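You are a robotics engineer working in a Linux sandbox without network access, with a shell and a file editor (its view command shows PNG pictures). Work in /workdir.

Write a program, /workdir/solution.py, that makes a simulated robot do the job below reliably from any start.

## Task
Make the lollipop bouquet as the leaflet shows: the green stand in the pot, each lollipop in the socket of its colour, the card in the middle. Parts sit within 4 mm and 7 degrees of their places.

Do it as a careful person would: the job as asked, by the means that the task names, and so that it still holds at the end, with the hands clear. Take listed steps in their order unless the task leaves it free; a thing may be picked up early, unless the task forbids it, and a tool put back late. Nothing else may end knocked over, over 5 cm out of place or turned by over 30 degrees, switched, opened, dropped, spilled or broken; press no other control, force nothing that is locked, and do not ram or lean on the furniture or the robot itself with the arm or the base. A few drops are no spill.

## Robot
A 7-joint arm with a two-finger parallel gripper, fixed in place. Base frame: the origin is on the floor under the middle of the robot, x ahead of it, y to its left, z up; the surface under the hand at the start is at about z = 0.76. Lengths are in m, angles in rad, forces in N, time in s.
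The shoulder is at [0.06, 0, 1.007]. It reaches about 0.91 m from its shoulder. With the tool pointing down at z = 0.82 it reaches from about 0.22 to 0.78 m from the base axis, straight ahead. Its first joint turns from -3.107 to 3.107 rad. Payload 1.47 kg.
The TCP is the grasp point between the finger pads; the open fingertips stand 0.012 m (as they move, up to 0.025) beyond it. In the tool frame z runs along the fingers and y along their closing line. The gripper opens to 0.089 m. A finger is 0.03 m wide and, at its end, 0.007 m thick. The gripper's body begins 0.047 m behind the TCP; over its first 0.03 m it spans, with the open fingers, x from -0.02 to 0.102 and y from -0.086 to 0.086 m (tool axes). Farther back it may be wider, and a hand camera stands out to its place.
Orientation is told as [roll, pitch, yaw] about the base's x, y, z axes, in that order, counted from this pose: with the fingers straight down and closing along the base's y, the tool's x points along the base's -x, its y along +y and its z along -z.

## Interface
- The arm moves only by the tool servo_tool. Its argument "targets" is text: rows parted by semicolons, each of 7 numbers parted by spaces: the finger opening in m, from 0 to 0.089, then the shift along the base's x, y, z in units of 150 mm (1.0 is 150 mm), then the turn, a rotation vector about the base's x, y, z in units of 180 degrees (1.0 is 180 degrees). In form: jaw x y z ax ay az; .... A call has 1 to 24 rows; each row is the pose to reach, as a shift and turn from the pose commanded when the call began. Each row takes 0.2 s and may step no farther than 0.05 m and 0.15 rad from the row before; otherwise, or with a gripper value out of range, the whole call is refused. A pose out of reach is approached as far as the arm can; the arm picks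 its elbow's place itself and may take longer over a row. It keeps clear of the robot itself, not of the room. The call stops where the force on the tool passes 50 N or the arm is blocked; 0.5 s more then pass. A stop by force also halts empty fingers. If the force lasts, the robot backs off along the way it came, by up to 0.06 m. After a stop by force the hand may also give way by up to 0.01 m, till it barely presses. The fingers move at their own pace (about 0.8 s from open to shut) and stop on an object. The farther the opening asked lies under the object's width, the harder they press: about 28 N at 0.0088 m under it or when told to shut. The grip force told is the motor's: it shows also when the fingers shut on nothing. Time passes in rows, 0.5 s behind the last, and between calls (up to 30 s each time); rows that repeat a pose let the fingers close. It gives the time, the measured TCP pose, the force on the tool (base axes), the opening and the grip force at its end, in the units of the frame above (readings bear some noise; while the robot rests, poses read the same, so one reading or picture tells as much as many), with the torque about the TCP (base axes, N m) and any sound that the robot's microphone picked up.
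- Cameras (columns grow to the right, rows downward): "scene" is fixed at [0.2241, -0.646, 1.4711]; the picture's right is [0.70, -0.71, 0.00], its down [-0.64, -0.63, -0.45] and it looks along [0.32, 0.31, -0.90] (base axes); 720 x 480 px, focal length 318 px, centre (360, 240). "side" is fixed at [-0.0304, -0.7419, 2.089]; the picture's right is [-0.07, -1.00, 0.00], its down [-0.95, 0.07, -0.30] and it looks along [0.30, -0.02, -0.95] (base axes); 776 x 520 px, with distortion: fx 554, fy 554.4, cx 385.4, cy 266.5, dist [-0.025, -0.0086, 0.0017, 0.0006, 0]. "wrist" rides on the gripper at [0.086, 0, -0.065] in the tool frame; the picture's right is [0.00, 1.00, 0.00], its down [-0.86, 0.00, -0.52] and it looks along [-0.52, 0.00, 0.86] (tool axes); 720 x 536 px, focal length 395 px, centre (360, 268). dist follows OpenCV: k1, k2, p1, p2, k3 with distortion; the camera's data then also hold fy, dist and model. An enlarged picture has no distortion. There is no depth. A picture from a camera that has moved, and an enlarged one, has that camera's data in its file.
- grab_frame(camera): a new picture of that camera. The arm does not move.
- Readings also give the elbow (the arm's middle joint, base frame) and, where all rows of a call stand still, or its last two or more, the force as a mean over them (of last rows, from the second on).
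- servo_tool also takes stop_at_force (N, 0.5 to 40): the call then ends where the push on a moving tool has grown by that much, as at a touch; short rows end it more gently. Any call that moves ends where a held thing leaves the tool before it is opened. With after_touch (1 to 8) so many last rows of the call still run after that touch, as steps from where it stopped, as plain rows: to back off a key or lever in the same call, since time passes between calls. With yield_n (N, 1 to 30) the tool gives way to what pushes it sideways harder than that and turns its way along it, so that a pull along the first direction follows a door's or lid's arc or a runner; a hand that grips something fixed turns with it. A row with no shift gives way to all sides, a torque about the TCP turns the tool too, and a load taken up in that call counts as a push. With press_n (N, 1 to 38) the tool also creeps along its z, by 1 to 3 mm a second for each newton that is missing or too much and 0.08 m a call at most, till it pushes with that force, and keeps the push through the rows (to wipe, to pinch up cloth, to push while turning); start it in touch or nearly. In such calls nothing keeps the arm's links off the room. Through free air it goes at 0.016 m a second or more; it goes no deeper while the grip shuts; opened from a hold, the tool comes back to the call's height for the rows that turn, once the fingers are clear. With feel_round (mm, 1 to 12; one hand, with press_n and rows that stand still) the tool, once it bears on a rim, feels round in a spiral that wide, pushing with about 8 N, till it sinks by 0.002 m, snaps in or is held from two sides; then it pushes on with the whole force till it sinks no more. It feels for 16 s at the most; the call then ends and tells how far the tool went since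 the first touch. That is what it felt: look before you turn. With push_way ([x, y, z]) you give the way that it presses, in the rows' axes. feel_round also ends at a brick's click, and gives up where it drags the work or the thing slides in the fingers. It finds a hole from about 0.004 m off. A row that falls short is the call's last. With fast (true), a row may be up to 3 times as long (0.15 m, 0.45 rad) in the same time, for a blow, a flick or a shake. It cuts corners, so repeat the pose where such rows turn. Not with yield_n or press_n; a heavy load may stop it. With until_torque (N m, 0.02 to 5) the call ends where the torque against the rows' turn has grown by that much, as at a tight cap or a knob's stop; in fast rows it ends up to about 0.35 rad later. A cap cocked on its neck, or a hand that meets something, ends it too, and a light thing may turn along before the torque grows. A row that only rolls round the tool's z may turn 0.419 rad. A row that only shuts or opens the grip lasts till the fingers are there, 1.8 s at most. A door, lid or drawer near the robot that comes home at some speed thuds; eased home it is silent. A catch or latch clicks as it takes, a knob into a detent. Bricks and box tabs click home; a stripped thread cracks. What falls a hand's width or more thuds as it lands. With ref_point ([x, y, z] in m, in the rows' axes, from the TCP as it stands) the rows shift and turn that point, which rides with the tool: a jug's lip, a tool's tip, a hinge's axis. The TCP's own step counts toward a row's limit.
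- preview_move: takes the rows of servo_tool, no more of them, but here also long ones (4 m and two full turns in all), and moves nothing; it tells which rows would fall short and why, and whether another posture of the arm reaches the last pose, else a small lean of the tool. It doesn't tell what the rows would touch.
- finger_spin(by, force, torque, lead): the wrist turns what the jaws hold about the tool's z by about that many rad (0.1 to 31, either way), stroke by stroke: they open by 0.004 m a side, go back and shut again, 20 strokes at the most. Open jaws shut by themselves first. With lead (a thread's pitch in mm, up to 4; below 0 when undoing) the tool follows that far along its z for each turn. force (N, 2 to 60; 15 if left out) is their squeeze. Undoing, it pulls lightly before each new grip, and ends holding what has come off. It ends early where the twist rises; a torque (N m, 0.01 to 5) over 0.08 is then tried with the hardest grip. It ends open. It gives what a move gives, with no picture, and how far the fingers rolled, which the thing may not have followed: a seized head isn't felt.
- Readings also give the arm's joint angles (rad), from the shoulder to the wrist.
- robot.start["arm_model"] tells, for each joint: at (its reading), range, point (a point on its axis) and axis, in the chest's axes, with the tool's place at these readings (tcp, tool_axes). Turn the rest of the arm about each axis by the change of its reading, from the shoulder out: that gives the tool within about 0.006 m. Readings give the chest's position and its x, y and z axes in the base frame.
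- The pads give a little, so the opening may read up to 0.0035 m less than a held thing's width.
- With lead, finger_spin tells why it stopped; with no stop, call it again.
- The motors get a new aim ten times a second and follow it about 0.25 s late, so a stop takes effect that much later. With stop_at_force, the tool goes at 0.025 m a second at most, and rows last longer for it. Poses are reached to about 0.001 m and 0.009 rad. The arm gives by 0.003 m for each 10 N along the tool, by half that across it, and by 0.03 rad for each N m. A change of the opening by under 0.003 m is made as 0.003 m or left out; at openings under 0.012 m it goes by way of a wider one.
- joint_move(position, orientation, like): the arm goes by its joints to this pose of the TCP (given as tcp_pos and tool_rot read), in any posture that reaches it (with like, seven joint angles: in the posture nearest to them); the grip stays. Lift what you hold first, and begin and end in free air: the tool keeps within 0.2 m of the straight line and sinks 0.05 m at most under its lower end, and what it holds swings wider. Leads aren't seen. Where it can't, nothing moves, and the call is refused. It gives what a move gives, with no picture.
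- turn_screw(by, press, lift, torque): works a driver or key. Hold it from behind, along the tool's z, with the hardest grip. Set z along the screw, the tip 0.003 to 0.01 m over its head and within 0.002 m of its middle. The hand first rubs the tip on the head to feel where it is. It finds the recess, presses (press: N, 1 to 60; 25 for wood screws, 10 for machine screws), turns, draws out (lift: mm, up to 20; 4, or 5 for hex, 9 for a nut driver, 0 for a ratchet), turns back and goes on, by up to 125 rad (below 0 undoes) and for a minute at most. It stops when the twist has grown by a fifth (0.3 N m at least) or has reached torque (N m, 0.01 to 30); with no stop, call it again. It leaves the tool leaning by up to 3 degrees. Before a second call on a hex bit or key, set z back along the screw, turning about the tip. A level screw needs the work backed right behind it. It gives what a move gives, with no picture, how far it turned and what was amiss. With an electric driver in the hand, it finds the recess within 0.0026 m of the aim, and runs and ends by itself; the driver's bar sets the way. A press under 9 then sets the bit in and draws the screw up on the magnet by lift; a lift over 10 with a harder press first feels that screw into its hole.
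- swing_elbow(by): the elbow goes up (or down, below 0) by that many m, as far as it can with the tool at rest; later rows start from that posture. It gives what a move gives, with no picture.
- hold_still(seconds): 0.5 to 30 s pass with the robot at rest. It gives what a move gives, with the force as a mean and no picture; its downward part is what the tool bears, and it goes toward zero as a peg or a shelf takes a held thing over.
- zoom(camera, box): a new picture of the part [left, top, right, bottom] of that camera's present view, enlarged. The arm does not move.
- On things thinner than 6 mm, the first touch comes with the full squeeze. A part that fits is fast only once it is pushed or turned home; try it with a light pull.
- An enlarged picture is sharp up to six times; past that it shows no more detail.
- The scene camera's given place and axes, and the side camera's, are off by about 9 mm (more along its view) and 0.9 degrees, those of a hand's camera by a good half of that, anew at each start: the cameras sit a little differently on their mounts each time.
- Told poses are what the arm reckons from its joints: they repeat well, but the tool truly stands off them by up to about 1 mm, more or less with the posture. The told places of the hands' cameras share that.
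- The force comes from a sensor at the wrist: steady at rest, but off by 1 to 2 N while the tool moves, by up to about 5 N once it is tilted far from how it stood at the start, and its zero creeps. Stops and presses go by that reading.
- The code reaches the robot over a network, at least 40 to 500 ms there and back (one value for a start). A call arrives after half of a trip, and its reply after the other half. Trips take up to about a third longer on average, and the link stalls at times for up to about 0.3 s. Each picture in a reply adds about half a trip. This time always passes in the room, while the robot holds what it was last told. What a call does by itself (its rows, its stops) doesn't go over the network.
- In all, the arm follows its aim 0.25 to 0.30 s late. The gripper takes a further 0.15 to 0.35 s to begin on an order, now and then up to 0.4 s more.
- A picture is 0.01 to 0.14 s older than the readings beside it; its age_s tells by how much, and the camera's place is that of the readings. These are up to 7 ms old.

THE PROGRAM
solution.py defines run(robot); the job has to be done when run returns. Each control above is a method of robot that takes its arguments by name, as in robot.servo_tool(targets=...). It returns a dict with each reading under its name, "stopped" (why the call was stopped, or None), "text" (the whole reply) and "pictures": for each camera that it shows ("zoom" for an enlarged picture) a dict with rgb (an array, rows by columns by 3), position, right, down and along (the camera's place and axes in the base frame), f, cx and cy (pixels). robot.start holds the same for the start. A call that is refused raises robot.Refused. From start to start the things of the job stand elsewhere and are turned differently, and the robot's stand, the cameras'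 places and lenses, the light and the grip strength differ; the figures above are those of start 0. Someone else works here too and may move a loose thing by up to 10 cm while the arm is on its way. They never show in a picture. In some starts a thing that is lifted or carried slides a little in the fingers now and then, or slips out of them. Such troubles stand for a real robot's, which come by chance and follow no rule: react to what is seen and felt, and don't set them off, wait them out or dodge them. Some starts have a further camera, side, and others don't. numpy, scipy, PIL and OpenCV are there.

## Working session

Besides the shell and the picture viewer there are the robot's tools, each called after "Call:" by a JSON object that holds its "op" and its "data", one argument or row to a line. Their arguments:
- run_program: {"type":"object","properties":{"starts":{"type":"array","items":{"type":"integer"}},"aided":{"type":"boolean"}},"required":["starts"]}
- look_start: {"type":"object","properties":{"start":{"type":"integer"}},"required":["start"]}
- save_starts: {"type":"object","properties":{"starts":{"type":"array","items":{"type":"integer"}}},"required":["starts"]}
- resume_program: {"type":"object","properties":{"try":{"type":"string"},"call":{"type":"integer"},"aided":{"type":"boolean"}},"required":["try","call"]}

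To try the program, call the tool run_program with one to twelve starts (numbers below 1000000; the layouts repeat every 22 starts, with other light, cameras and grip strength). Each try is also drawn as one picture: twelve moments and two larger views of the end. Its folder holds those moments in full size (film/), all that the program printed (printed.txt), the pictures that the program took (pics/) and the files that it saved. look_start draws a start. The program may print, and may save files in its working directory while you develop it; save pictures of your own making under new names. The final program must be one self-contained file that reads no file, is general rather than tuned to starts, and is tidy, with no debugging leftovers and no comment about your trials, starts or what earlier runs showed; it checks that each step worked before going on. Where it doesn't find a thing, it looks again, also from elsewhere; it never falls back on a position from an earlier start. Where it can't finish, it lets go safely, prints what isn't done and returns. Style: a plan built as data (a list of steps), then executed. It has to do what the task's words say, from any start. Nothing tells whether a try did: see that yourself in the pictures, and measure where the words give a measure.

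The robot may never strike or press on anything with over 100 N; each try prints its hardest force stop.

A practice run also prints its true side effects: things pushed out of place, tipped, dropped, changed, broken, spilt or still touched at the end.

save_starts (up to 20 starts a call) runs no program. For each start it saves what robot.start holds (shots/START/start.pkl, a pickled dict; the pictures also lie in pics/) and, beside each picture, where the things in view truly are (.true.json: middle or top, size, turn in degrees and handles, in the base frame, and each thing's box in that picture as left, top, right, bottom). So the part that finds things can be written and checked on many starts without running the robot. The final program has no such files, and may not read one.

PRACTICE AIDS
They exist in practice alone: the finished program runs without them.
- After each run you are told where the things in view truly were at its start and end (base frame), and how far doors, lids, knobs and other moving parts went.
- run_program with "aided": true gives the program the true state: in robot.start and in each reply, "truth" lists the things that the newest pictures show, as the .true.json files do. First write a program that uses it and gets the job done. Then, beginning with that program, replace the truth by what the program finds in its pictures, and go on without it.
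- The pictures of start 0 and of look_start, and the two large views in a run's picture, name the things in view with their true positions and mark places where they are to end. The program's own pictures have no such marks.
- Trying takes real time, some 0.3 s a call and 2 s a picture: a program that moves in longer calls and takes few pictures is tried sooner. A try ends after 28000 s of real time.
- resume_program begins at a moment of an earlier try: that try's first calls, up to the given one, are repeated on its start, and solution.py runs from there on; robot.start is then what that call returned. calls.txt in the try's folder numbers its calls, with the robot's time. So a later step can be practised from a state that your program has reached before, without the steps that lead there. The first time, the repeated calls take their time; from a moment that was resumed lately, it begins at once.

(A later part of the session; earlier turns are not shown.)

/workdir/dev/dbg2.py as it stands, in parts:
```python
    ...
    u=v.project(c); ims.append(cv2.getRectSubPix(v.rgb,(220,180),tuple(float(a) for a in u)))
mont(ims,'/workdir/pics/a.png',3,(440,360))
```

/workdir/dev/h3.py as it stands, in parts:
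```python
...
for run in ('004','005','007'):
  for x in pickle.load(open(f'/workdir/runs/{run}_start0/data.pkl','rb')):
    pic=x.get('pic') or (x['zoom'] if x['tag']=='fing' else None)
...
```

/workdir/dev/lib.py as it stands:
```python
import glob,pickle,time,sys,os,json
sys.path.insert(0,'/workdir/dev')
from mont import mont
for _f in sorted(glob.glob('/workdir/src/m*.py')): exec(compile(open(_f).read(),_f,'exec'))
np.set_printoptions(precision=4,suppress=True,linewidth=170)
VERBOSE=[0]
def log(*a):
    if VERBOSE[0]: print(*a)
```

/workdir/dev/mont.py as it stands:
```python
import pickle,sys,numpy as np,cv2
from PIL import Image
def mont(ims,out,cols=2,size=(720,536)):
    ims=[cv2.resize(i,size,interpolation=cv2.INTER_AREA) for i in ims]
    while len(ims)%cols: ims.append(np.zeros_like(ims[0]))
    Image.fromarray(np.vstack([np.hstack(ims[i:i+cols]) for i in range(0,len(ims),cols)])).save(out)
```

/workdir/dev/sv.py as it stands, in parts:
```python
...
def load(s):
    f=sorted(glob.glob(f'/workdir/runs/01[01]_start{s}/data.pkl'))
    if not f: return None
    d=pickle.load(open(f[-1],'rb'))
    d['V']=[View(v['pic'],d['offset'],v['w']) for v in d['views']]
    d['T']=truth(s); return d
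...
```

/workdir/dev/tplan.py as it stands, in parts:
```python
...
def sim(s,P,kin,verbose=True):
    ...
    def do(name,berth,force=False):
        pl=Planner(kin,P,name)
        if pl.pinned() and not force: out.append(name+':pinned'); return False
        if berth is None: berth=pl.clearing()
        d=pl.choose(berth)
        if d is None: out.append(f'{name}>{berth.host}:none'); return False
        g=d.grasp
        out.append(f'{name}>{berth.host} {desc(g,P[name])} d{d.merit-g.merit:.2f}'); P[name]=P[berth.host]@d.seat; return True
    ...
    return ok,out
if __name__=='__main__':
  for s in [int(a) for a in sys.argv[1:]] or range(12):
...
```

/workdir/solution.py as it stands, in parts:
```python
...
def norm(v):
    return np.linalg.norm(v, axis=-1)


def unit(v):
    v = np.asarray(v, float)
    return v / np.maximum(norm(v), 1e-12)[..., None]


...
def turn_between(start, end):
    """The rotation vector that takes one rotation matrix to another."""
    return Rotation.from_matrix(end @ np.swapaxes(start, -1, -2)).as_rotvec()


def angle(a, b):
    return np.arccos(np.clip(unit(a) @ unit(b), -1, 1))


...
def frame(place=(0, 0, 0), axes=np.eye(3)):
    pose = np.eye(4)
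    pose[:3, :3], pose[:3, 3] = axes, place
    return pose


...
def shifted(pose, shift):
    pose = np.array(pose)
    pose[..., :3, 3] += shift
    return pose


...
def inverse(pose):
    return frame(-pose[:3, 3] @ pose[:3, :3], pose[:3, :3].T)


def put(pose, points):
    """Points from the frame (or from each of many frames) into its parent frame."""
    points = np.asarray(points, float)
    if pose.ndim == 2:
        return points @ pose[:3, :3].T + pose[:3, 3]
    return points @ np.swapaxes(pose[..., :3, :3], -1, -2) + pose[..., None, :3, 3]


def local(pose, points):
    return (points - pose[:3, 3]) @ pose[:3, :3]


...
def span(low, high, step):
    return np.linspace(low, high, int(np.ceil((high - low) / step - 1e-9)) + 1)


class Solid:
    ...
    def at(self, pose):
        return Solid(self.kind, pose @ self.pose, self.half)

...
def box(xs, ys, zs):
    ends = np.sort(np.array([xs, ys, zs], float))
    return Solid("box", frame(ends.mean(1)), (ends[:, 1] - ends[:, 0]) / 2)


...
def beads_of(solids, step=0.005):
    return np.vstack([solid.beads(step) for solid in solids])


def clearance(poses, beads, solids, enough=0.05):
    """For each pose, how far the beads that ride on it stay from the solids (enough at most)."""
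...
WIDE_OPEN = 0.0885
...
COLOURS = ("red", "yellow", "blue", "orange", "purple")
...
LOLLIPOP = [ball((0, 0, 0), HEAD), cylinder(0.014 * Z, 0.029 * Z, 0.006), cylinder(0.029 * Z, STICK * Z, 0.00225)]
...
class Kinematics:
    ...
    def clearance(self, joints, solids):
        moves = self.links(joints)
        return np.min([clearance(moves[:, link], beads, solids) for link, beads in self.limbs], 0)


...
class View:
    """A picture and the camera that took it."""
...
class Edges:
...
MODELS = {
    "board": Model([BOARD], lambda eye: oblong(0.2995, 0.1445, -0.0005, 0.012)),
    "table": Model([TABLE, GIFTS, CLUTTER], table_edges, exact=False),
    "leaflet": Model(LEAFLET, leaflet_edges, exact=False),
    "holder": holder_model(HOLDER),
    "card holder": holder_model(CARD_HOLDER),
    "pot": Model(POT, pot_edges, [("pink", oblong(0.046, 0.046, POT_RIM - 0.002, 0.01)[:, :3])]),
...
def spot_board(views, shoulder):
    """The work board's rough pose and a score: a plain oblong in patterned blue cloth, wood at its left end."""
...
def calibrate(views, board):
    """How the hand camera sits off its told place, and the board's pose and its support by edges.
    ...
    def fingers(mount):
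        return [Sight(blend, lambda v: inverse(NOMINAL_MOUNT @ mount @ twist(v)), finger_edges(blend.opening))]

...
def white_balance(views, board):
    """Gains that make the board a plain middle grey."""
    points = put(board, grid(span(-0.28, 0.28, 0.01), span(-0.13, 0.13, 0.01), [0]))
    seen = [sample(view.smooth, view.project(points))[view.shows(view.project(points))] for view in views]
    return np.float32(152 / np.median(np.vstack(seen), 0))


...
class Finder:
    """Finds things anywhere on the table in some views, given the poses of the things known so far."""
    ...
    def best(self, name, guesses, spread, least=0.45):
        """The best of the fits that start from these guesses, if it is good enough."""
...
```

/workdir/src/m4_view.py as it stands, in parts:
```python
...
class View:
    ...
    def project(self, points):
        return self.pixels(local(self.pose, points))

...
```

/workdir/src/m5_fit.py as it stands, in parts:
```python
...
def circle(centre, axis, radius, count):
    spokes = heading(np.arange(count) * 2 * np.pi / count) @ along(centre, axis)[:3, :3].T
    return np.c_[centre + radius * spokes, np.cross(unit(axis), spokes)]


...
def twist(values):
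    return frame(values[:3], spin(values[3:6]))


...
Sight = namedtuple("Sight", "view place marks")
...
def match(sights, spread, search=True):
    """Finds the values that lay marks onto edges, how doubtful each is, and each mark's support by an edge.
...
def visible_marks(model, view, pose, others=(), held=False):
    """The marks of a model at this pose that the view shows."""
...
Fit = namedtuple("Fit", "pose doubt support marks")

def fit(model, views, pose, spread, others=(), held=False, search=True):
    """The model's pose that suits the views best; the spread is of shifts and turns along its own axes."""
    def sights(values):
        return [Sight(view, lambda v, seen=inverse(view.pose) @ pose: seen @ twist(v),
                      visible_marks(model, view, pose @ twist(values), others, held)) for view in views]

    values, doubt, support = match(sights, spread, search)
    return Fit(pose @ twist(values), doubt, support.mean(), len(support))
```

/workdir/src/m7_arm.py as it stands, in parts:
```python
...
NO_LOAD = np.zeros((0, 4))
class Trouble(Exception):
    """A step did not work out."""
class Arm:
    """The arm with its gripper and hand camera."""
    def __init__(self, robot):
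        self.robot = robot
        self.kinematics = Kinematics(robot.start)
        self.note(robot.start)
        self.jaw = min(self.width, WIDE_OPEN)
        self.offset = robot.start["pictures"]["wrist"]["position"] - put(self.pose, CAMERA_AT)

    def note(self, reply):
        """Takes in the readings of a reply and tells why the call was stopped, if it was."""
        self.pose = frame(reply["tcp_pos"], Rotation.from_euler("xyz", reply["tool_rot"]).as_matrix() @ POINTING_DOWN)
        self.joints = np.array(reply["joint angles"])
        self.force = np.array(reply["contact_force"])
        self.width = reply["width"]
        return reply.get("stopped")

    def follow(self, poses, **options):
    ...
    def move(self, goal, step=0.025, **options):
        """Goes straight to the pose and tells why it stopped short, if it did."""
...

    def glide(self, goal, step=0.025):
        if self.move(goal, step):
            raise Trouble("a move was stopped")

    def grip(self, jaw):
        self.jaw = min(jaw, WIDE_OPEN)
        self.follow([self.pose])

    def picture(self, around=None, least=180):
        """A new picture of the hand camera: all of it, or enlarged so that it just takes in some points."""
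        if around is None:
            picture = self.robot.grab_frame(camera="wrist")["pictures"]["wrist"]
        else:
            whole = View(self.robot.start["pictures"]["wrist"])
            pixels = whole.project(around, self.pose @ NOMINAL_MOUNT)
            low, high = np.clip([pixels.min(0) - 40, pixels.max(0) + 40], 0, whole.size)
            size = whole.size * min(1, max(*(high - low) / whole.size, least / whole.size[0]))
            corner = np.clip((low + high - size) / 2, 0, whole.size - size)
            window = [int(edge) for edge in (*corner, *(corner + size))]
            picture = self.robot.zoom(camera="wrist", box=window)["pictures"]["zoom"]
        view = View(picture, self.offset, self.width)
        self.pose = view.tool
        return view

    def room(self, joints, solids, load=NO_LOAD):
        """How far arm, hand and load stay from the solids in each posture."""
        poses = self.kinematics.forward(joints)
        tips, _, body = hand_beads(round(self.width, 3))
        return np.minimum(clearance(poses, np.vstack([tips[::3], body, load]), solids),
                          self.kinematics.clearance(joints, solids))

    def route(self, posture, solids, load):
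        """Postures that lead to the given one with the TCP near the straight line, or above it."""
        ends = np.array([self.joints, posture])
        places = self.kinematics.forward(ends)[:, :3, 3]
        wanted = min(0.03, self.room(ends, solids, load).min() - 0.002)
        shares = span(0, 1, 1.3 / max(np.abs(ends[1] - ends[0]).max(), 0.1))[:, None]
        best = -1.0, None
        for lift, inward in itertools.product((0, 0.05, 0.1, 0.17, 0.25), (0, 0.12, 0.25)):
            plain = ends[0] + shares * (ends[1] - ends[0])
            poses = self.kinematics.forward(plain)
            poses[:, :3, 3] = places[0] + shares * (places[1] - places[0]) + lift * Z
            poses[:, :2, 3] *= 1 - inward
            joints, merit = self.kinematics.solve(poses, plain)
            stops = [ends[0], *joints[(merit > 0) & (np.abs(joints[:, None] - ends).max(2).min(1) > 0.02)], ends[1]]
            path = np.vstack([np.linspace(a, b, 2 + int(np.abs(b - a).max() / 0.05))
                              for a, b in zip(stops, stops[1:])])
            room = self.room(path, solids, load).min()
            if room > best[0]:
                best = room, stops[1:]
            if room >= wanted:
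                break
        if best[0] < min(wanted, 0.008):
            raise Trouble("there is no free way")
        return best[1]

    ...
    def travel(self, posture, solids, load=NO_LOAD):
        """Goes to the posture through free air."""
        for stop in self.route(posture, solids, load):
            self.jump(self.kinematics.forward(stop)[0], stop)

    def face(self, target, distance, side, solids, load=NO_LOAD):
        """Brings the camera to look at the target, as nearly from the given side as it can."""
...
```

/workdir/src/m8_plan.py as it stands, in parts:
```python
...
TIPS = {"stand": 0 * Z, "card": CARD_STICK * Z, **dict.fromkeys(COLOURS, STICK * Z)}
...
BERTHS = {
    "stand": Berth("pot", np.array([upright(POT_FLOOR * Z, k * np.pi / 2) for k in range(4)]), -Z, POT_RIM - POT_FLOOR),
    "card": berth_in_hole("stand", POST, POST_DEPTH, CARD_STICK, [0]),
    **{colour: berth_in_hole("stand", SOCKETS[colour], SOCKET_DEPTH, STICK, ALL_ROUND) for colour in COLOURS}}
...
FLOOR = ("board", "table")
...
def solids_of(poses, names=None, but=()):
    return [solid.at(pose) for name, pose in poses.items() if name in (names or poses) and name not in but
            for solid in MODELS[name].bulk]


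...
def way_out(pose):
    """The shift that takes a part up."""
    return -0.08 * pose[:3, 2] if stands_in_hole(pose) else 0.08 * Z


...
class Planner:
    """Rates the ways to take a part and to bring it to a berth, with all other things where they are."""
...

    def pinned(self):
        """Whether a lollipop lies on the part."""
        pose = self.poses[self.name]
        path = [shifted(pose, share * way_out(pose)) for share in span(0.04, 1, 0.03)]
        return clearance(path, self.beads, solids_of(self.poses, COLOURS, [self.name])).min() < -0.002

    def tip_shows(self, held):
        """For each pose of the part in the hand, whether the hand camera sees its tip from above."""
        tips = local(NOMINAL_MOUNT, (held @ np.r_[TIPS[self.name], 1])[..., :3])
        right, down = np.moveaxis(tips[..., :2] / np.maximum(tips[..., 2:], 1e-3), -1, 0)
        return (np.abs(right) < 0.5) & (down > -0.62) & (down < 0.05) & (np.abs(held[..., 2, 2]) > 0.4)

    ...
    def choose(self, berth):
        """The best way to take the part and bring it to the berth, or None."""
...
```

View /workdir/pics/b.png

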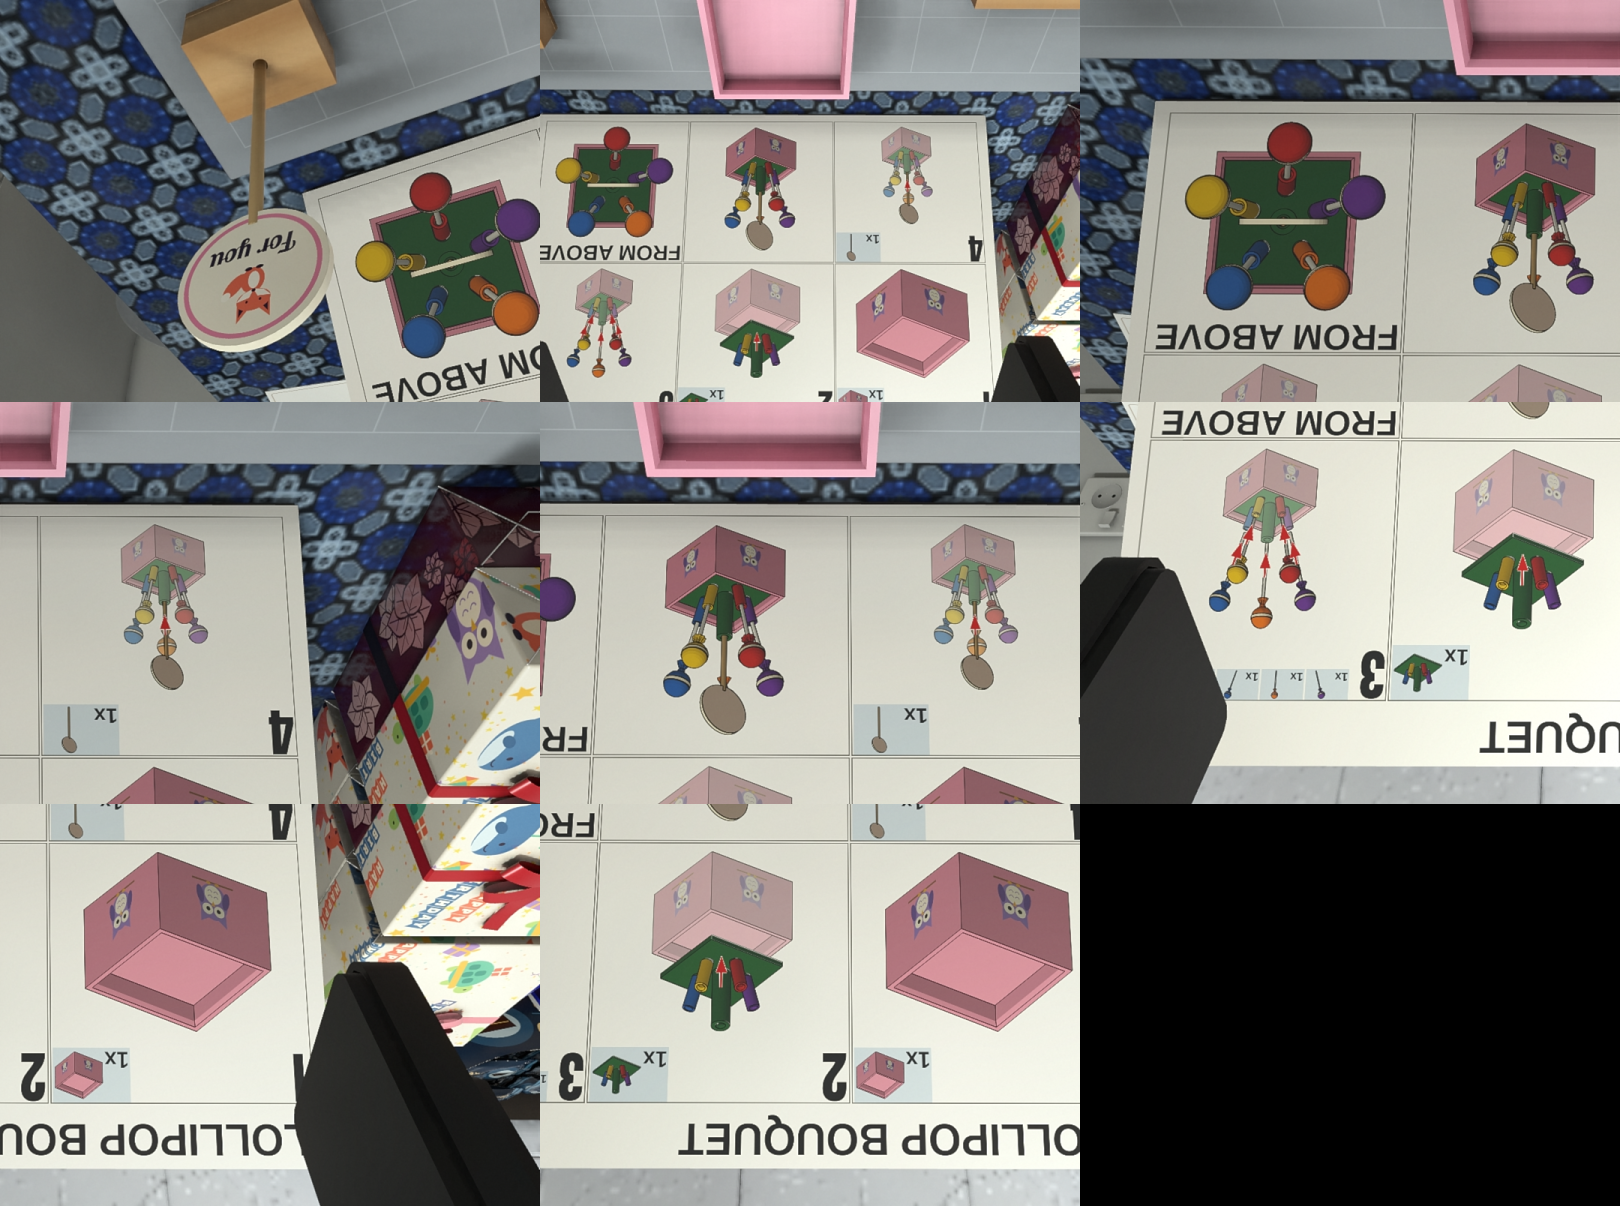

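```bash
cd /workdir; python3 - <<'E'
import re
p='src/m5_fit.py'; s=open(p).read()
a=s.index('def fit(model')
s=s[:a]+'''def fit(model, views, pose, spread, others=(), about=None, held=False, search=True):
    """The model's pose that suits the views best; the spread is of shifts and turns of a frame, by default its own."""
    about = pose if about is None else about
    offset = inverse(about) @ pose

    def sights(values):
        return [Sight(view, lambda v, seen=inverse(view.pose) @ about: seen @ twist(v) @ offset,
                      visible_marks(model, view, about @ twist(values) @ offset, others, held)) for view in views]

    values, doubt, support = match(sights, spread, search)
    return Fit(about @ twist(values) @ offset, doubt, support.mean(), len(support))
'''
open(p,'w').write(s)

p='src/m7_arm.py'; s=open(p).read()
a=s.index('    def picture(self, around'); b=s.index('    def room(')
s=s[:a]+'''    def picture(self):
        view = View(self.robot.grab_frame(camera="wrist")["pictures"]["wrist"], self.offset, self.width)
        self.pose = view.tool
        return view

'''+s[b:]
s=s.replace('''        self.jaw = min(self.width, WIDE_OPEN)
''','''        self.jaw = min(self.width, WIDE_OPEN)
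        self.load = NO_LOAD
''')
s=s.replace('def room(self, joints, solids, load=NO_LOAD)','def room(self, joints, solids)').replace('body, load]','body, self.load]')
s=s.replace(', solids, load=NO_LOAD)',', solids)').replace(', solids, load)',', solids)')
s=s.replace('''        return reply.get("stopped")
''','''        log("    .", reply.get("time"), (self.pose[:3, 3] * 1e3).round(1), self.width, reply["grip_force"], self.force, reply.get("stopped") or "", reply.get("sound") or "")
        return reply.get("stopped")
''')
s=s.replace('''    def glide(self, goal, step=0.025):
        if self.move(goal, step):
            raise Trouble("a move was stopped")
''','''    def glide(self, goal, **options):
        if self.move(goal, **options):
            raise Trouble("a move was stopped")
''')
open(p,'w').write(s)

p='src/m8_plan.py'; s=open(p).read()
a=s.index('    def pinned('); b=s.index('    def tip_shows(')
s=s[:a]+'''    def pinned_by(self):
        """The lollipops that lie on the part."""
        pose = self.poses[self.name]
        drops = [frame(-share * way_out(pose)) for share in span(0.04, 1, 0.025)]
        return [colour for colour in COLOURS if colour != self.name and colour in self.poses and clearance(
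            drops @ self.poses[colour], beads_of(LOLLIPOP, 0.002), solids_of(self.poses, [self.name])).min() < -0.002]

'''+s[b:]
open(p,'w').write(s)
p='dev/tplan.py'; s=open(p).read()
s=s.replace('pl.pinned()','pl.pinned_by()')
open(p,'w').write(s)
E
cat > src/m9_bench.py <<'E'


# ---------------------------------------------------------------- keeping track of the things

THINGS = ("holder", "card holder", "pot", "stand", "card", *COLOURS)

# Each stop of a tour has the camera's place, 0.38 m over the board, and the point on the board that it looks at.
TOURS = [[((-0.36, -0.14), (-0.31, -0.05)), ((-0.30, 0.10), (-0.28, -0.05)), ((-0.05, 0.10), (-0.05, -0.07)),
          ((0.20, 0.07), (0.15, -0.07)), ((0.18, -0.18), (0.17, -0.04)), ((-0.08, -0.15), (-0.08, -0.05))],
         [((-0.16, -0.10), (-0.10, 0.08)), ((0.12, -0.10), (0.10, 0.08)), ((0.30, -0.10), (0.28, 0.02)),
          ((0.04, -0.02), (0.00, -0.10)), ((-0.22, 0.00), (-0.30, 0.05)), ((-0.45, 0.05), (-0.48, 0.02)),
          ((-0.48, -0.15), (-0.45, -0.05))]]

# What the arm keeps clear of, in the board's frame, before it has seen the things.
UNSEEN = [box((-1.0, 0.45), (-0.2, 1.0), (-0.05, 0.0)), box((-0.4, 0.3), (0.15, 0.4), (0, 0.27)),
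          box((-0.4, 0.3), (-0.15, 0.15), (0, 0.09)), box((0.12, 0.36), (-0.05, 0.15), (0, 0.2))]

# How far a thing may lie off its known pose, along and about its own axes.
FLAT_SPREAD = (0.003, 0.003, 0.001, 0, 0, 0.04)
SPREADS = {"card": (0.002, 0.002, 0.001, 0.015, 0.015, 0.06),
           **dict.fromkeys(COLOURS, (0.0012, 0.003, 0.003, 0.04, 0.015, 0))}


class Lost(Trouble):
    """A thing is not where it was."""


class Bench:
    """Where the things are, kept up to date with the hand camera."""

    def __init__(self, arm):
        self.arm, self.poses = arm, {}
        self.mount, self.gain = np.eye(4), np.ones(3, np.float32)

    def picture(self):
        view = self.arm.picture()
        view.pose, view.gain = view.told @ self.mount, self.gain
        log_view(view, self)
        return view

    def tour(self, stops, board, solids):
        views = []
        for eye, target in stops:
            eye, target = put(board, [[*eye, 0.38], [*target, 0]])
            self.arm.face(target, norm(eye - target), eye - target, solids)
            views.append(self.picture())
        return views

    def discover(self):
        """Finds the workplace and the things on it, and how the hand camera sits."""
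        self.arm.grip(WIDE_OPEN)
        seen = [View(picture) for picture in self.arm.robot.start["pictures"].values()]
        for stops in TOURS:
            board = spot_board(seen, self.arm.kinematics.shoulder)[1]
            views = self.tour(stops, board, [solid.at(board) for solid in UNSEEN])
            self.mount, board = calibrate(views, board)
            if board.support > 0.5:
                break
            seen += views
        else:
            raise Trouble("the work board was not found")
        self.gain = white_balance(views, board.pose)
        for view in views:
            view.gain = self.gain
        table = fit(MODELS["table"], views, board.pose, (0.03, 0.015, 0, 0, 0, 0.025)).pose
        leaflet = fit(MODELS["leaflet"], views, table @ frame((0.045, 0.173, 0)), (0.02, 0.008, 0, 0, 0, 0.01)).pose
        self.poses.update(board=board.pose, table=table, gifts=table, leaflet=leaflet)
        missing = self.find(THINGS, views)
        if missing:
            self.survey(missing, TOURS[1:] + TOURS[:1])

    def find(self, names, views):
        """Finds these things in the views and tells which of them it could not."""
        missing = []
        for name in names:
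            guesses = [self.poses.pop(name)] if name in self.poses else []
            if name in ("card", *COLOURS) and "stand" in self.poses:
                guesses.append(self.poses["stand"] @ BERTHS[name].seats[0])
            finder = Finder(views, self.poses)
            pose = finder.best(name, guesses, SPREADS.get(name, FLAT_SPREAD), 0.62)
            pose = finder.find(name) if pose is None else pose
            if pose is None:
                missing.append(name)
            else:
                self.poses[name] = pose
            log("found", name, None if pose is None else (local(self.poses["board"], pose[:3, 3]) * 1e3).round(1))
        return missing

    def survey(self, names, tours=TOURS):
        """Looks for these things from one set of places, and for those still missing from the next."""
        board = self.poses["board"]
        for stops in tours:
            names = names and self.find(names, self.tour(stops, board, solids_of(self.poses) + [solid.at(board) for solid in UNSEEN]))

    def pose(self, name):
        if name not in self.poses:
            raise Lost(f"the {name} was not found")
        return self.poses[name]

    def refit(self, name, views, spread=None, **options):
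        """Makes a thing's pose more exact from close views."""
        model = MODELS[name]
        found = fit(model, views, self.pose(name), spread or SPREADS.get(name, FLAT_SPREAD),
                    solids_of(self.poses, but=[name, *FLOOR]), **options)
        log("  refit", name, round(found.support, 2), found.marks, (local(self.poses[name], found.pose[:3, 3]) * 1e3).round(1), np.degrees(turn_between(np.eye(3), (inverse(self.poses[name]) @ found.pose)[:3, :3])).round(1), "doubt", (found.doubt * 1e3).round(1))
        if found.marks < 12 or found.support < 0.45:
            raise Lost(f"the {name} is not where it was")
        self.poses[name] = found.pose

    def seated(self, name):
        """Whether a part sits in its place in the bouquet."""
        berth = BERTHS[name]
        if name not in self.poses or berth.host not in self.poses:
            return False
        pose, seats = self.poses[name], self.poses[berth.host] @ berth.seats
        shifts = norm(put(seats, [TIPS[name]])[:, 0] - put(pose, TIPS[name]))
        turns = angle(seats[:, :3, 2], pose[:3, 2]) if name in COLOURS else norm(turn_between(seats[:, :3, :3], pose[:3, :3]))
        log("  seated?", name, round(shifts.min() * 1e3, 1), np.degrees(turns.min()).round(1))
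        return bool(((shifts < 0.0035) & (turns < np.radians(5))).any())
E
cat > src/m9b_work.py <<'E'


# ---------------------------------------------------------------- handling the parts

# How far a part may have moved in the fingers, along and about the tool's axes.
SLIDE = (0.002, 0.0005, 0.002, 0.02, 0.06, 0.02)


class Builder:
    """Takes parts and puts them in their places."""

    def __init__(self, robot):
        self.arm = Arm(robot)
        self.bench = Bench(self.arm)
        self.poses = self.bench.poses
        self.part = self.grasp = self.held = None

    def planner(self, name):
        self.bench.pose(name)
        return Planner(self.arm.kinematics, self.poses, name)

    def hold_on(self, name, grasp, held):
        self.part, self.grasp, self.held = name, grasp, held
        self.arm.load = beads_of([solid.at(held) for solid in MODELS[name].bulk], 0.01)
        self.poses[name] = self.arm.pose @ held

    def let_go(self):
        self.poses[self.part] = self.arm.pose @ self.held
        self.arm.grip(self.grasp.hold.opening)
        self.part, self.arm.load = None, NO_LOAD

    def gripping(self, hold):
        return 0.4 * hold.width < self.arm.width and abs(self.arm.width - hold.width) < 0.005

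    def inspect(self):
        """Takes a picture and finds from it how the part lies in the fingers."""
        if not self.gripping(self.grasp.hold):
            raise Lost(f"the {self.part} left the fingers")
        view = self.bench.picture()
        self.poses[self.part] = view.tool @ self.held
        self.bench.refit(self.part, [view], SLIDE, about=view.tool @ frame(0.015 * Z), held=True)
        self.hold_on(self.part, self.grasp, inverse(view.tool) @ self.poses[self.part])
        return view

    def take(self, name, grasp):
        arm, hold = self.arm, grasp.hold
        relative = inverse(self.poses[name]) @ grasp.tool
        arm.grip(hold.opening)
        arm.travel(grasp.posture, solids_of(self.poses))
        views = [self.bench.picture()]
        self.bench.refit(name, views)
        arm.glide(shifted(self.poses[name] @ relative, 0.45 * grasp.hover), step=0.015)
        views.append(self.bench.picture())
        self.bench.refit(name, views)
        tool = self.poses[name] @ relative
        arm.glide(shifted(tool, 0.4 * grasp.hover))
        if arm.move(tool, step=0.003, stop_at_force=4):
            if norm(arm.pose[:3, 3] - tool[:3, 3]) > 0.003:
                raise Trouble("the fingers met something")
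            arm.glide(shifted(arm.pose, 0.001 * unit(grasp.hover)))
        arm.grip(max(hold.width - 0.012, 0))
        if not self.gripping(hold):
            raise Lost(f"the fingers missed the {name}")
        self.hold_on(name, grasp, inverse(relative))
        arm.glide(shifted(arm.pose, way_out(self.poses[name])), step=0.005, stop_at_force=15)
        self.inspect()

    def tool_for(self, berth, seat, height=0.0):
        """The tool's pose that holds the part this far over a seat."""
        return self.poses[berth.host] @ shifted(seat, -height * berth.way) @ inverse(self.held)

    def aim(self, berth, seat):
        """Brings the part just over the berth's mouth by sight; False if the way needs planning anew."""
        planned = self.tool_for(berth, seat, berth.depth + 0.005)
        for _ in range(4):
            view = self.inspect()
            if berth.depth:
                self.bench.refit(berth.host, [view])
            tool = self.tool_for(berth, seat, berth.depth + 0.005)
            if norm(tool[:3, 3] - planned[:3, 3]) > 0.015:
                return False
            change = norm(tool[:3, 3] - self.arm.pose[:3, 3])
            self.arm.glide(tool, step=0.012)
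            if change < 0.002 or not berth.depth:
                break
        return True

    def push(self, berth, seat):
        """Lowers the part until it bears, and tells how far it then stands over its seat."""
        self.arm.move(self.tool_for(berth, seat, -EXTRA), step=0.002, stop_at_force=6)
        way = self.poses[berth.host][:3, :3] @ berth.way
        short = (self.tool_for(berth, seat)[:3, 3] - self.arm.pose[:3, 3]) @ way
        log("push", self.part, "short", round(short * 1e3, 1), self.arm.force)
        return short

    def bring(self, berth):
        arm, name = self.arm, self.part
        for _ in range(4):
            self.poses[name] = arm.pose @ self.held
            delivery = self.planner(name).delivery([self.grasp._replace(tool=arm.pose)], berth)
            if not delivery:
                raise Trouble("the part cannot be brought to its place as it is held")
            arm.travel(delivery.posture, solids_of(self.poses, but=[name]))
            if self.aim(berth, delivery.seat):
                if self.push(berth, delivery.seat) < 0.003 + EXTRA:
                    break
                arm.glide(self.tool_for(berth, delivery.seat, berth.depth + 0.03), step=0.01)
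        else:
            raise Trouble("the part does not go in")
        self.let_go()
        arm.glide(shifted(arm.pose, -0.06 * arm.pose[:3, 2]), step=0.012)
        self.bench.refit(name, [self.bench.picture()])

    def transfer(self, name, berth):
        delivery = self.planner(name).choose(berth)
        log("== transfer", name, berth.host, delivery and (delivery.grasp.hold[:4], round(delivery.grasp.merit, 2), round(delivery.merit, 2)))
        if delivery:
            self.take(name, delivery.grasp)
            self.bring(berth)
        return bool(delivery)
E
cat > dev/devlog.py <<'E'


import pickle, time, traceback
_VIEWS = []
def log(*a):
    with open('log.txt', 'a') as f: print(*a, file=f)
def log_view(view, bench):
    _VIEWS.append(dict(told=view.told, pose=view.pose, opening=view.opening, gain=view.gain, poses=dict(bench.poses), joints=bench.arm.joints, offset=bench.arm.offset, mount=bench.mount))
    log('  picture', len(_VIEWS) - 1)
    pickle.dump(_VIEWS, open('views.pkl', 'wb'))
np.set_printoptions(precision=3, suppress=True, linewidth=170)
E
cat > dev/p7.py <<'E'

EXTRA = 0.03
def run(robot):
    b = Builder(robot); P = b.poses
    b.bench.discover()
    berth = BERTHS['stand']; k = np.argmax((P['pot'] @ berth.seats)[:, :3, 1] @ P['board'][:3, 1])
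    try:
        b.transfer('stand', berth._replace(seats=berth.seats[k:k + 1])); b.bench.seated('stand')
        for c in ('red', 'purple', 'card'):
            b.transfer(c, BERTHS[c]); b.bench.seated(c)
    except Trouble:
        log(traceback.format_exc()); print('trouble')
E
cat src/m*.py dev/devlog.py dev/p7.py > solution.py; python3 -c "import ast;ast.parse(open('solution.py').read())"
```

```text
(no output)
```

Call:
{"op": "run_program", "data": {
  "starts": [0]
}}

```text
start 0: the program ran to its end; ended at 109 s after 65 calls; force stops 0; side effects: none; picture: runs/012_start0/film.png
truly, at the start (base frame, m): pink flower pot middle [0.416, -0.587, 0.802], turned -45.0 degrees; green stand middle [0.166, -0.605, 0.801], turned -89.0 degrees; red lollipop middle [0.333, -0.521, 0.778], turned -78.0 degrees; yellow lollipop middle [0.713, -0.273, 0.769], turned 78.0 degrees; blue lollipop middle [0.289, -0.457, 0.775], turned 57.0 degrees; orange lollipop middle [0.535, -0.2, 0.769], turned -118.0 degrees; purple lollipop middle [0.422, -0.38, 0.778], turned 168.0 degrees; round greeting card middle [0.273, -0.741, 0.867], turned -135.0 degrees; lollipop holder middle [0.534, -0.392, 0.784], turned -135.0 degrees; grey work board middle [0.4, -0.527, 0.764], turned -135.0 degrees
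truly, at the end (base frame, m): pink flower pot middle [0.416, -0.587, 0.802], turned -45.0 degrees; green stand middle [0.416, -0.587, 0.851], turned -134.0 degrees; red lollipop middle [0.4, -0.427, 0.778], turned -169.0 degrees; yellow lollipop middle [0.713, -0.273, 0.769], turned 78.0 degrees; blue lollipop middle [0.279, -0.454, 0.774], turned 55.0 degrees; orange lollipop middle [0.535, -0.2, 0.769], turned -118.0 degrees; purple lollipop middle [0.422, -0.38, 0.778], turned 168.0 degrees; round greeting card middle [0.273, -0.741, 0.867], turned -135.0 degrees; grey work board middle [0.4, -0.527, 0.764], turned -135.0 degrees; lollipop holder middle [0.534, -0.392, 0.784], turned -135.0 degrees; card holder middle [0.272, -0.739, 0.784], turned -135.0 degrees; leaflet middle [0.552, -0.757, 0.893], turned -135.0 degrees
trouble
```

```bash
cd /workdir; cat runs/012_start0/log.txt | cut -c1-200 | tail -n +14
```

```text
jump off by 0.01 
  picture 2
    . 13.3 [ 270.1 -640.5 1071.2] 0.0887 0.0 [ 0.3 -0.1  0.2]  
jump off by 0.03 
  picture 3
    . 15.7 [ 212.3 -570.9 1057.3] 0.0887 0.1 [1.  0.1 0.2]  
jump off by 0.09 
    . 17.4 [ 153.8 -501.  1043.4] 0.0887 0.0 [1.2 0.  0. ]  
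jump off by 0.07 
  picture 4
    . 19.9 [ 324.  -369.3 1043.4] 0.0887 0.1 [0.5 0.3 0.2]  
jump off by 0.03 
  picture 5
  find holder 0.91 436 1.0
found holder [-190.     0.    -0.1]
  find card holder 0.87 133 0.98
found card holder [239.5  60.1   0.4]
  find pot 0.87 511 1.0
found pot [30.9 54.   0.2]
  find stand 0.82 763 0.91
found stand [ 219.7 -109.7    0.3]
  find card 0.23 226 1.0
  find card 0.79 204 1.0
  find card 0.61 216 1.0
  find card 0.54 224 1.0
  find card 0.55 215 1.0
  find card 0.53 216 1.0
  find card 0.55 207 1.0
found card [241.5  63.1 160.1]
  find red 0.32 193 0.0
  guesses [0.9, 0.41, 0.33, 0.33, 0.31, 0.23]
  find red 0.78 568 0.75
  find red 0.66 561 0.75
  find red 0.42 68 0.69
found red [ 83.2 -76.9  14.9]
  find yellow 0.3 160 0.0
  guesses [1.06, 0.75, 0.39, 0.28, 0.08, 0.05]
  find yellow 0.95 255 0.78
found yellow [-429.8   80.3    6. ]
  find blue 0.27 172 0.09
  guesses [0.9, 0.33, 0.27, 0.15, 0.06, 0.04]
  find blue 0.79 534 0.71
  find blue 0.53 542 0.72
  find blue 0.38 535 0.34
found blue [ 18.9 -80.9  15.5]
  find orange 0.31 219 0.0
  guesses [1.09, 0.56, 0.18, 0.17, 0.1, 0.06]
  find orange 0.93 345 0.86
found orange [-316.7 -181.7    6.5]
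  find purple 0.26 202 0.01
  guesses [1.01, 0.65, 0.21, 0.17, 0.1, 0.05]
  find purple 0.82 409 0.79
found purple [-160.4 -113.5   15.3]
== transfer stand pot ((1, <function <lambda> at 0x7fc5159e4a40>, 0.036, 0.018), np.float64(1.9), np.float64(3.9))
    . 28.5 [ 323.7 -369.  1044. ] 0.0355 0.1 [ 0.8  0.1 -0.1]  
    . 30.8 [ 244.3 -488.5  980.5] 0.0355 0.0 [0.5 0.1 0.3]  
jump off by 0.15 [ 0.14  0.   -0.15 -0.    0.01 -0.   -0.01]
    . 33.2 [ 164.9 -606.7  915.7] 0.0355 0.0 [ 0.3  0.  -0.1]  
jump off by 0.03 
  picture 6
  refit stand 0.81 251 [-0.   0.2  0. ] [ 0.  -0.   0.1] doubt [0.1 0.1 0.2 0.  0.  1.6]
    . 35.0 [ 165.8 -605.1  872.9] 0.0355 0.2 [ 0.3  0.3 -0.1]  
  picture 7
  refit stand 0.77 471 [-0.3 -0.1 -0.4] [-0.  -0.  -0.1] doubt [0.  0.1 0.1 0.  0.  1.1]
    . 36.6 [ 165.2 -605.8  867.8] 0.0355 0.1 [ 0.1  0.4 -0.1]  
    . 39.7 [ 165.3 -606.8  836.4] 0.0355 0.0 [0.3 0.1 0.1]  
    . 41.3 [ 165.3 -606.8  836.5] 0.018 28.0 [0.4 0.6 0.8]  
    . 45.5 [ 166.1 -606.4  916.8] 0.018 27.7 [ 0.1  0.3 -0.8]  
  picture 8
  refit stand 0.82 186 [-0.   0.7 -0.2] [ 0.2 -0.5 -0.3] doubt [0.1 0.  0.1 1.6 1.9 1.5]
    . 48.1 [ 408.6 -587.1  972.4] 0.018 28.0 [ 0.4  0.4 -0.6]  
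jump off by 0.02 
  picture 9
  refit stand 0.84 183 [-0.3  0.1 -0.1] [0.  0.2 3.4] doubt [0.1 0.  0.1 1.5 1.8 1.5]
  refit pot 0.8 62 [ 0.4  0.8 -0.2] [ 0.   0.  -0.1] doubt [0.1 0.1 0.4 0.  0.  2.2]
    . 50.7 [ 413.2 -586.8  907.7] 0.018 28.1 [ 0.3  0.5 -0.7]  
  picture 10
  refit stand 0.84 183 [-0.  0. -0.] [-0.  0.  0.] doubt [0.1 0.  0.1 1.5 1.9 1.5]
  refit pot 0.8 56 [-0.3 -0.1  0.2] [ 0.   0.  -0.1] doubt [0.1 0.1 0.4 0.  0.  1.8]
    . 52.2 [ 413.2 -586.8  907.9] 0.018 28.1 [ 0.3  0.6 -0.8]  
    . 55.8 [ 413.5 -586.9  886.4] 0.018 28.0 [0.1 0.8 0.5] stopped in row 15: the force on the tool changed by as much as was asked; the commanded pose now lies on the row's line, as far along as the 
push stand short -0.4 [0.1 0.8 0.5]
    . 57.2 [ 413.5 -587.   886.4] 0.036 0.0 [0.3 0.4 0. ]  
    . 59.1 [ 405.  -586.4  945.9] 0.036 0.0 [ 0.5  0.2 -0.3]  
  picture 11
  refit stand 0.87 206 [0.4 0.6 0.1] [0.  0.  0.2] doubt [0.1 0.1 0.2 0.  0.  1.9]
  seated? stand 1.0 0.3
== transfer red stand ((0, <function plumb at 0x7fc5159db880>, 0.046, 0.03), np.float64(2.0), np.float64(4.0))
    . 61.1 [ 405.2 -586.3  945.5] 0.046 0.0 [ 0.6  0.2 -0.2]  
    . 62.7 [ 356.8 -515.4  945.8] 0.046 0.2 [0.4 0.5 0.5]  
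jump off by 0.02 
    . 64.9 [ 330.  -503.9  928.6] 0.046 0.0 [0.5 0.3 0.1]  
jump off by 0.0 
    . 67.1 [ 301.8 -491.8  912.5] 0.046 0.0 [0.6 0.1 0.2]  
jump off by 0.05 
    . 69.3 [ 273.8 -480.9  896. ] 0.046 0.0 [0.7 0.1 0.3]  
jump off by 0.02 
    . 71.4 [ 245.9 -468.1  879.1] 0.046 0.1 [0.8 0.2 0.1]  
jump off by 0.01 
    . 72.7 [ 280.  -533.   879.3] 0.046 0.1 [0.9 0.3 0.2]  
jump off by 0.01 
  picture 12
  refit red 0.81 98 [-0.9 -0.6  0.1] [-0.3 -0.4  0. ] doubt [0.7 0.1 0.1 1.8 6.6 0. ]
    . 74.5 [ 278.8 -531.6  834.5] 0.046 0.0 [0.6 0.2 0. ]  
  picture 13
  refit red 0.8 196 [-0.   0.2 -0.1] [ 0.1  0.1 -0. ] doubt [0.4 0.1 0.1 1.1 4.2 0. ]
    . 76.0 [ 278.2 -532.3  830. ] 0.046 0.1 [0.7 0.  0. ]  
    . 79.1 [ 280.  -532.1  798.2] 0.046 0.1 [ 0.8 -0.1  0. ]  
    . 80.5 [ 279.9 -532.2  798.3] 0.0305 28.5 [ 0.4 -0.2  0. ]  
    . 84.6 [ 279.4 -532.9  878.7] 0.0305 27.9 [ 0.8  0.3 -0.4]  
  picture 14
  refit red 0.84 98 [-0.6 -0.1 -0.8] [-0.3  0.2  0.1] doubt [ 0.3  0.1  0.2 11.5  3.3 15.6]
    . 86.2 [ 245.9 -468.7  878.5] 0.0305 27.6 [0.8 0.1 0.2]  
jump off by 0.01 
    . 88.6 [ 261.3 -459.9  926.9] 0.0305 27.7 [ 1.  -0.1  0. ]  
jump off by 0.03 
    . 91.0 [ 277.7 -451.5  974.7] 0.0305 27.7 [ 1.2  0.  -0.1]  
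jump off by 0.02 
    . 93.5 [ 292.7 -442.7 1022.6] 0.0305 27.7 [ 1.3 -0.2 -0.5]  
jump off by 0.01 
    . 94.7 [ 333.1 -503.8 1023.2] 0.0305 27.8 [ 1.3  0.  -0.3]  
jump off by 0.02 
  picture 15
  refit red 0.85 98 [ 0.8  0.1 -0.7] [ 0.1 -0.6 -0. ] doubt [ 0.2  0.1  0.2 11.4  3.3 15.6]
  refit stand 0.83 205 [0.5 0.7 0.6] [ 0.   0.  -0.1] doubt [0.1 0.4 0.3 0.  0.  2.6]
    . 97.2 [ 360.2 -530.1  972.3] 0.0305 27.4 [1.2 0.1 0. ]  
  picture 16
  refit red 0.86 98 [0.3 0.  0.1] [-0.2  3.8 -0. ] doubt [ 0.2  0.1  0.2 11.9  3.4 15.4]
  refit stand 0.79 201 [-0.3 -0.6  0. ] [-0. -0. -0.] doubt [0.1 0.3 0.2 0.  0.  2.3]
    . 98.8 [ 358.2 -530.5  972.7] 0.0305 28.1 [ 1.4 -0.2 -0.3]  
    . 103.9 [ 367.  -539.2  931.6] 0.0305 28.1 [ 1.7 -0.6  1.4]  
    . 105.3 [ 367.9 -538.5  931.5] 0.03 27.7 [0.8 0.1 0.7] stopped in row 4: the force on the tool changed by as much as was asked; the commanded pose now lies on the row's line, as far along as the t
push red short -7.5 [0.8 0.1 0.7]
    . 106.9 [ 367.9 -538.1  931. ] 0.0455 0.1 [ 1.6 -0.2  0.1]  
    . 108.8 [ 332.3 -503.1  964.6] 0.0455 0.0 [1.5 0.  0. ]  
  picture 17
  refit red 0.26 78 [ 0.2 -7.7  4.1] [0.4 0.  0. ] doubt [ 1.   0.2  0.4  4.8 14.9  0. ]
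Traceback (most recent call last):
  File "solution.py", line 1485, in run
    b.transfer(c, BERTHS[c]); b.bench.seated(c)
    ~~~~~~~~~~^^^^^^^^^^^^^^
  File "solution.py", line 1463, in transfer
    self.bring(berth)
    ~~~~~~~~~~^^^^^^^
  File "solution.py", line 1456, in bring
    self.bench.refit(name, [self.bench.picture()])
    ~~~~~~~~~~~~~~~~^^^^^^^^^^^^^^^^^^^^^^^^^^^^^^
  File "solution.py", line 1332, in refit
    raise Lost(f"the {name} is not where it was")
<run_path>.Lost: the red is not where it was
```

```bash
cd /workdir; cat > dev/rv.py <<'E'
import sys; sys.path.insert(0,'/workdir/dev')
from lib import *
from PIL import Image
def views(run):
    d=glob.glob(f'/workdir/runs/{run}')[0]; L=pickle.load(open(d+'/views.pkl','rb'))
    F=[f for f in sorted(glob.glob(d+'/pics/*_wrist.png')) if not f.endswith('000_wrist.png')]
    return L,F
def view(run,k):
    L,F=views(run); e=L[k]; j=json.load(open(F[k][:-3]+'json')); j['rgb']=np.array(Image.open(F[k]).convert('RGB'))
    v=View(j,e['offset'],e['opening']); v.pose=v.told@e['mount']; v.gain=e['gain']; v.poses=e['poses']; v.next=L[k+1]['poses'] if k+1<len(L) else e['poses']; return v
def draw(v,poses,names=None,im=None,col=(255,0,255)):
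    im=v.rgb.copy() if im is None else im
    for n in names or poses:
        if n in ('table','gifts','board','leaflet') or n not in poses: continue
        m=MODELS[n].edges(local(poses[n],v.eye))
        for u in v.project(put(poses[n],m[:,:3])):
            if abs(u).max()<3000: cv2.circle(im,(int(u[0]*8),int(u[1]*8)),6,col,-1,cv2.LINE_AA,3)
    return im
if __name__=='__main__':
    run=sys.argv[1]; ks=[int(a) for a in sys.argv[2:] if a.lstrip('-').isdigit()]; ov='o' in sys.argv
    ims=[]
    for k in ks:
        v=view(run,k); im=draw(v,v.poses) if ov else v.rgb.copy(); cv2.putText(im,str(k),(5,25),0,.9,(255,255,0),2); ims.append(im)
    n=len(ims); mont(ims,'/workdir/pics/a.png',1 if n==1 else 2 if n<5 else 3,(720,536) if n<5 else (480,357))
E
python3 dev/rv.py 012_start0 14 15 16 17
```

```text
(no output)
```

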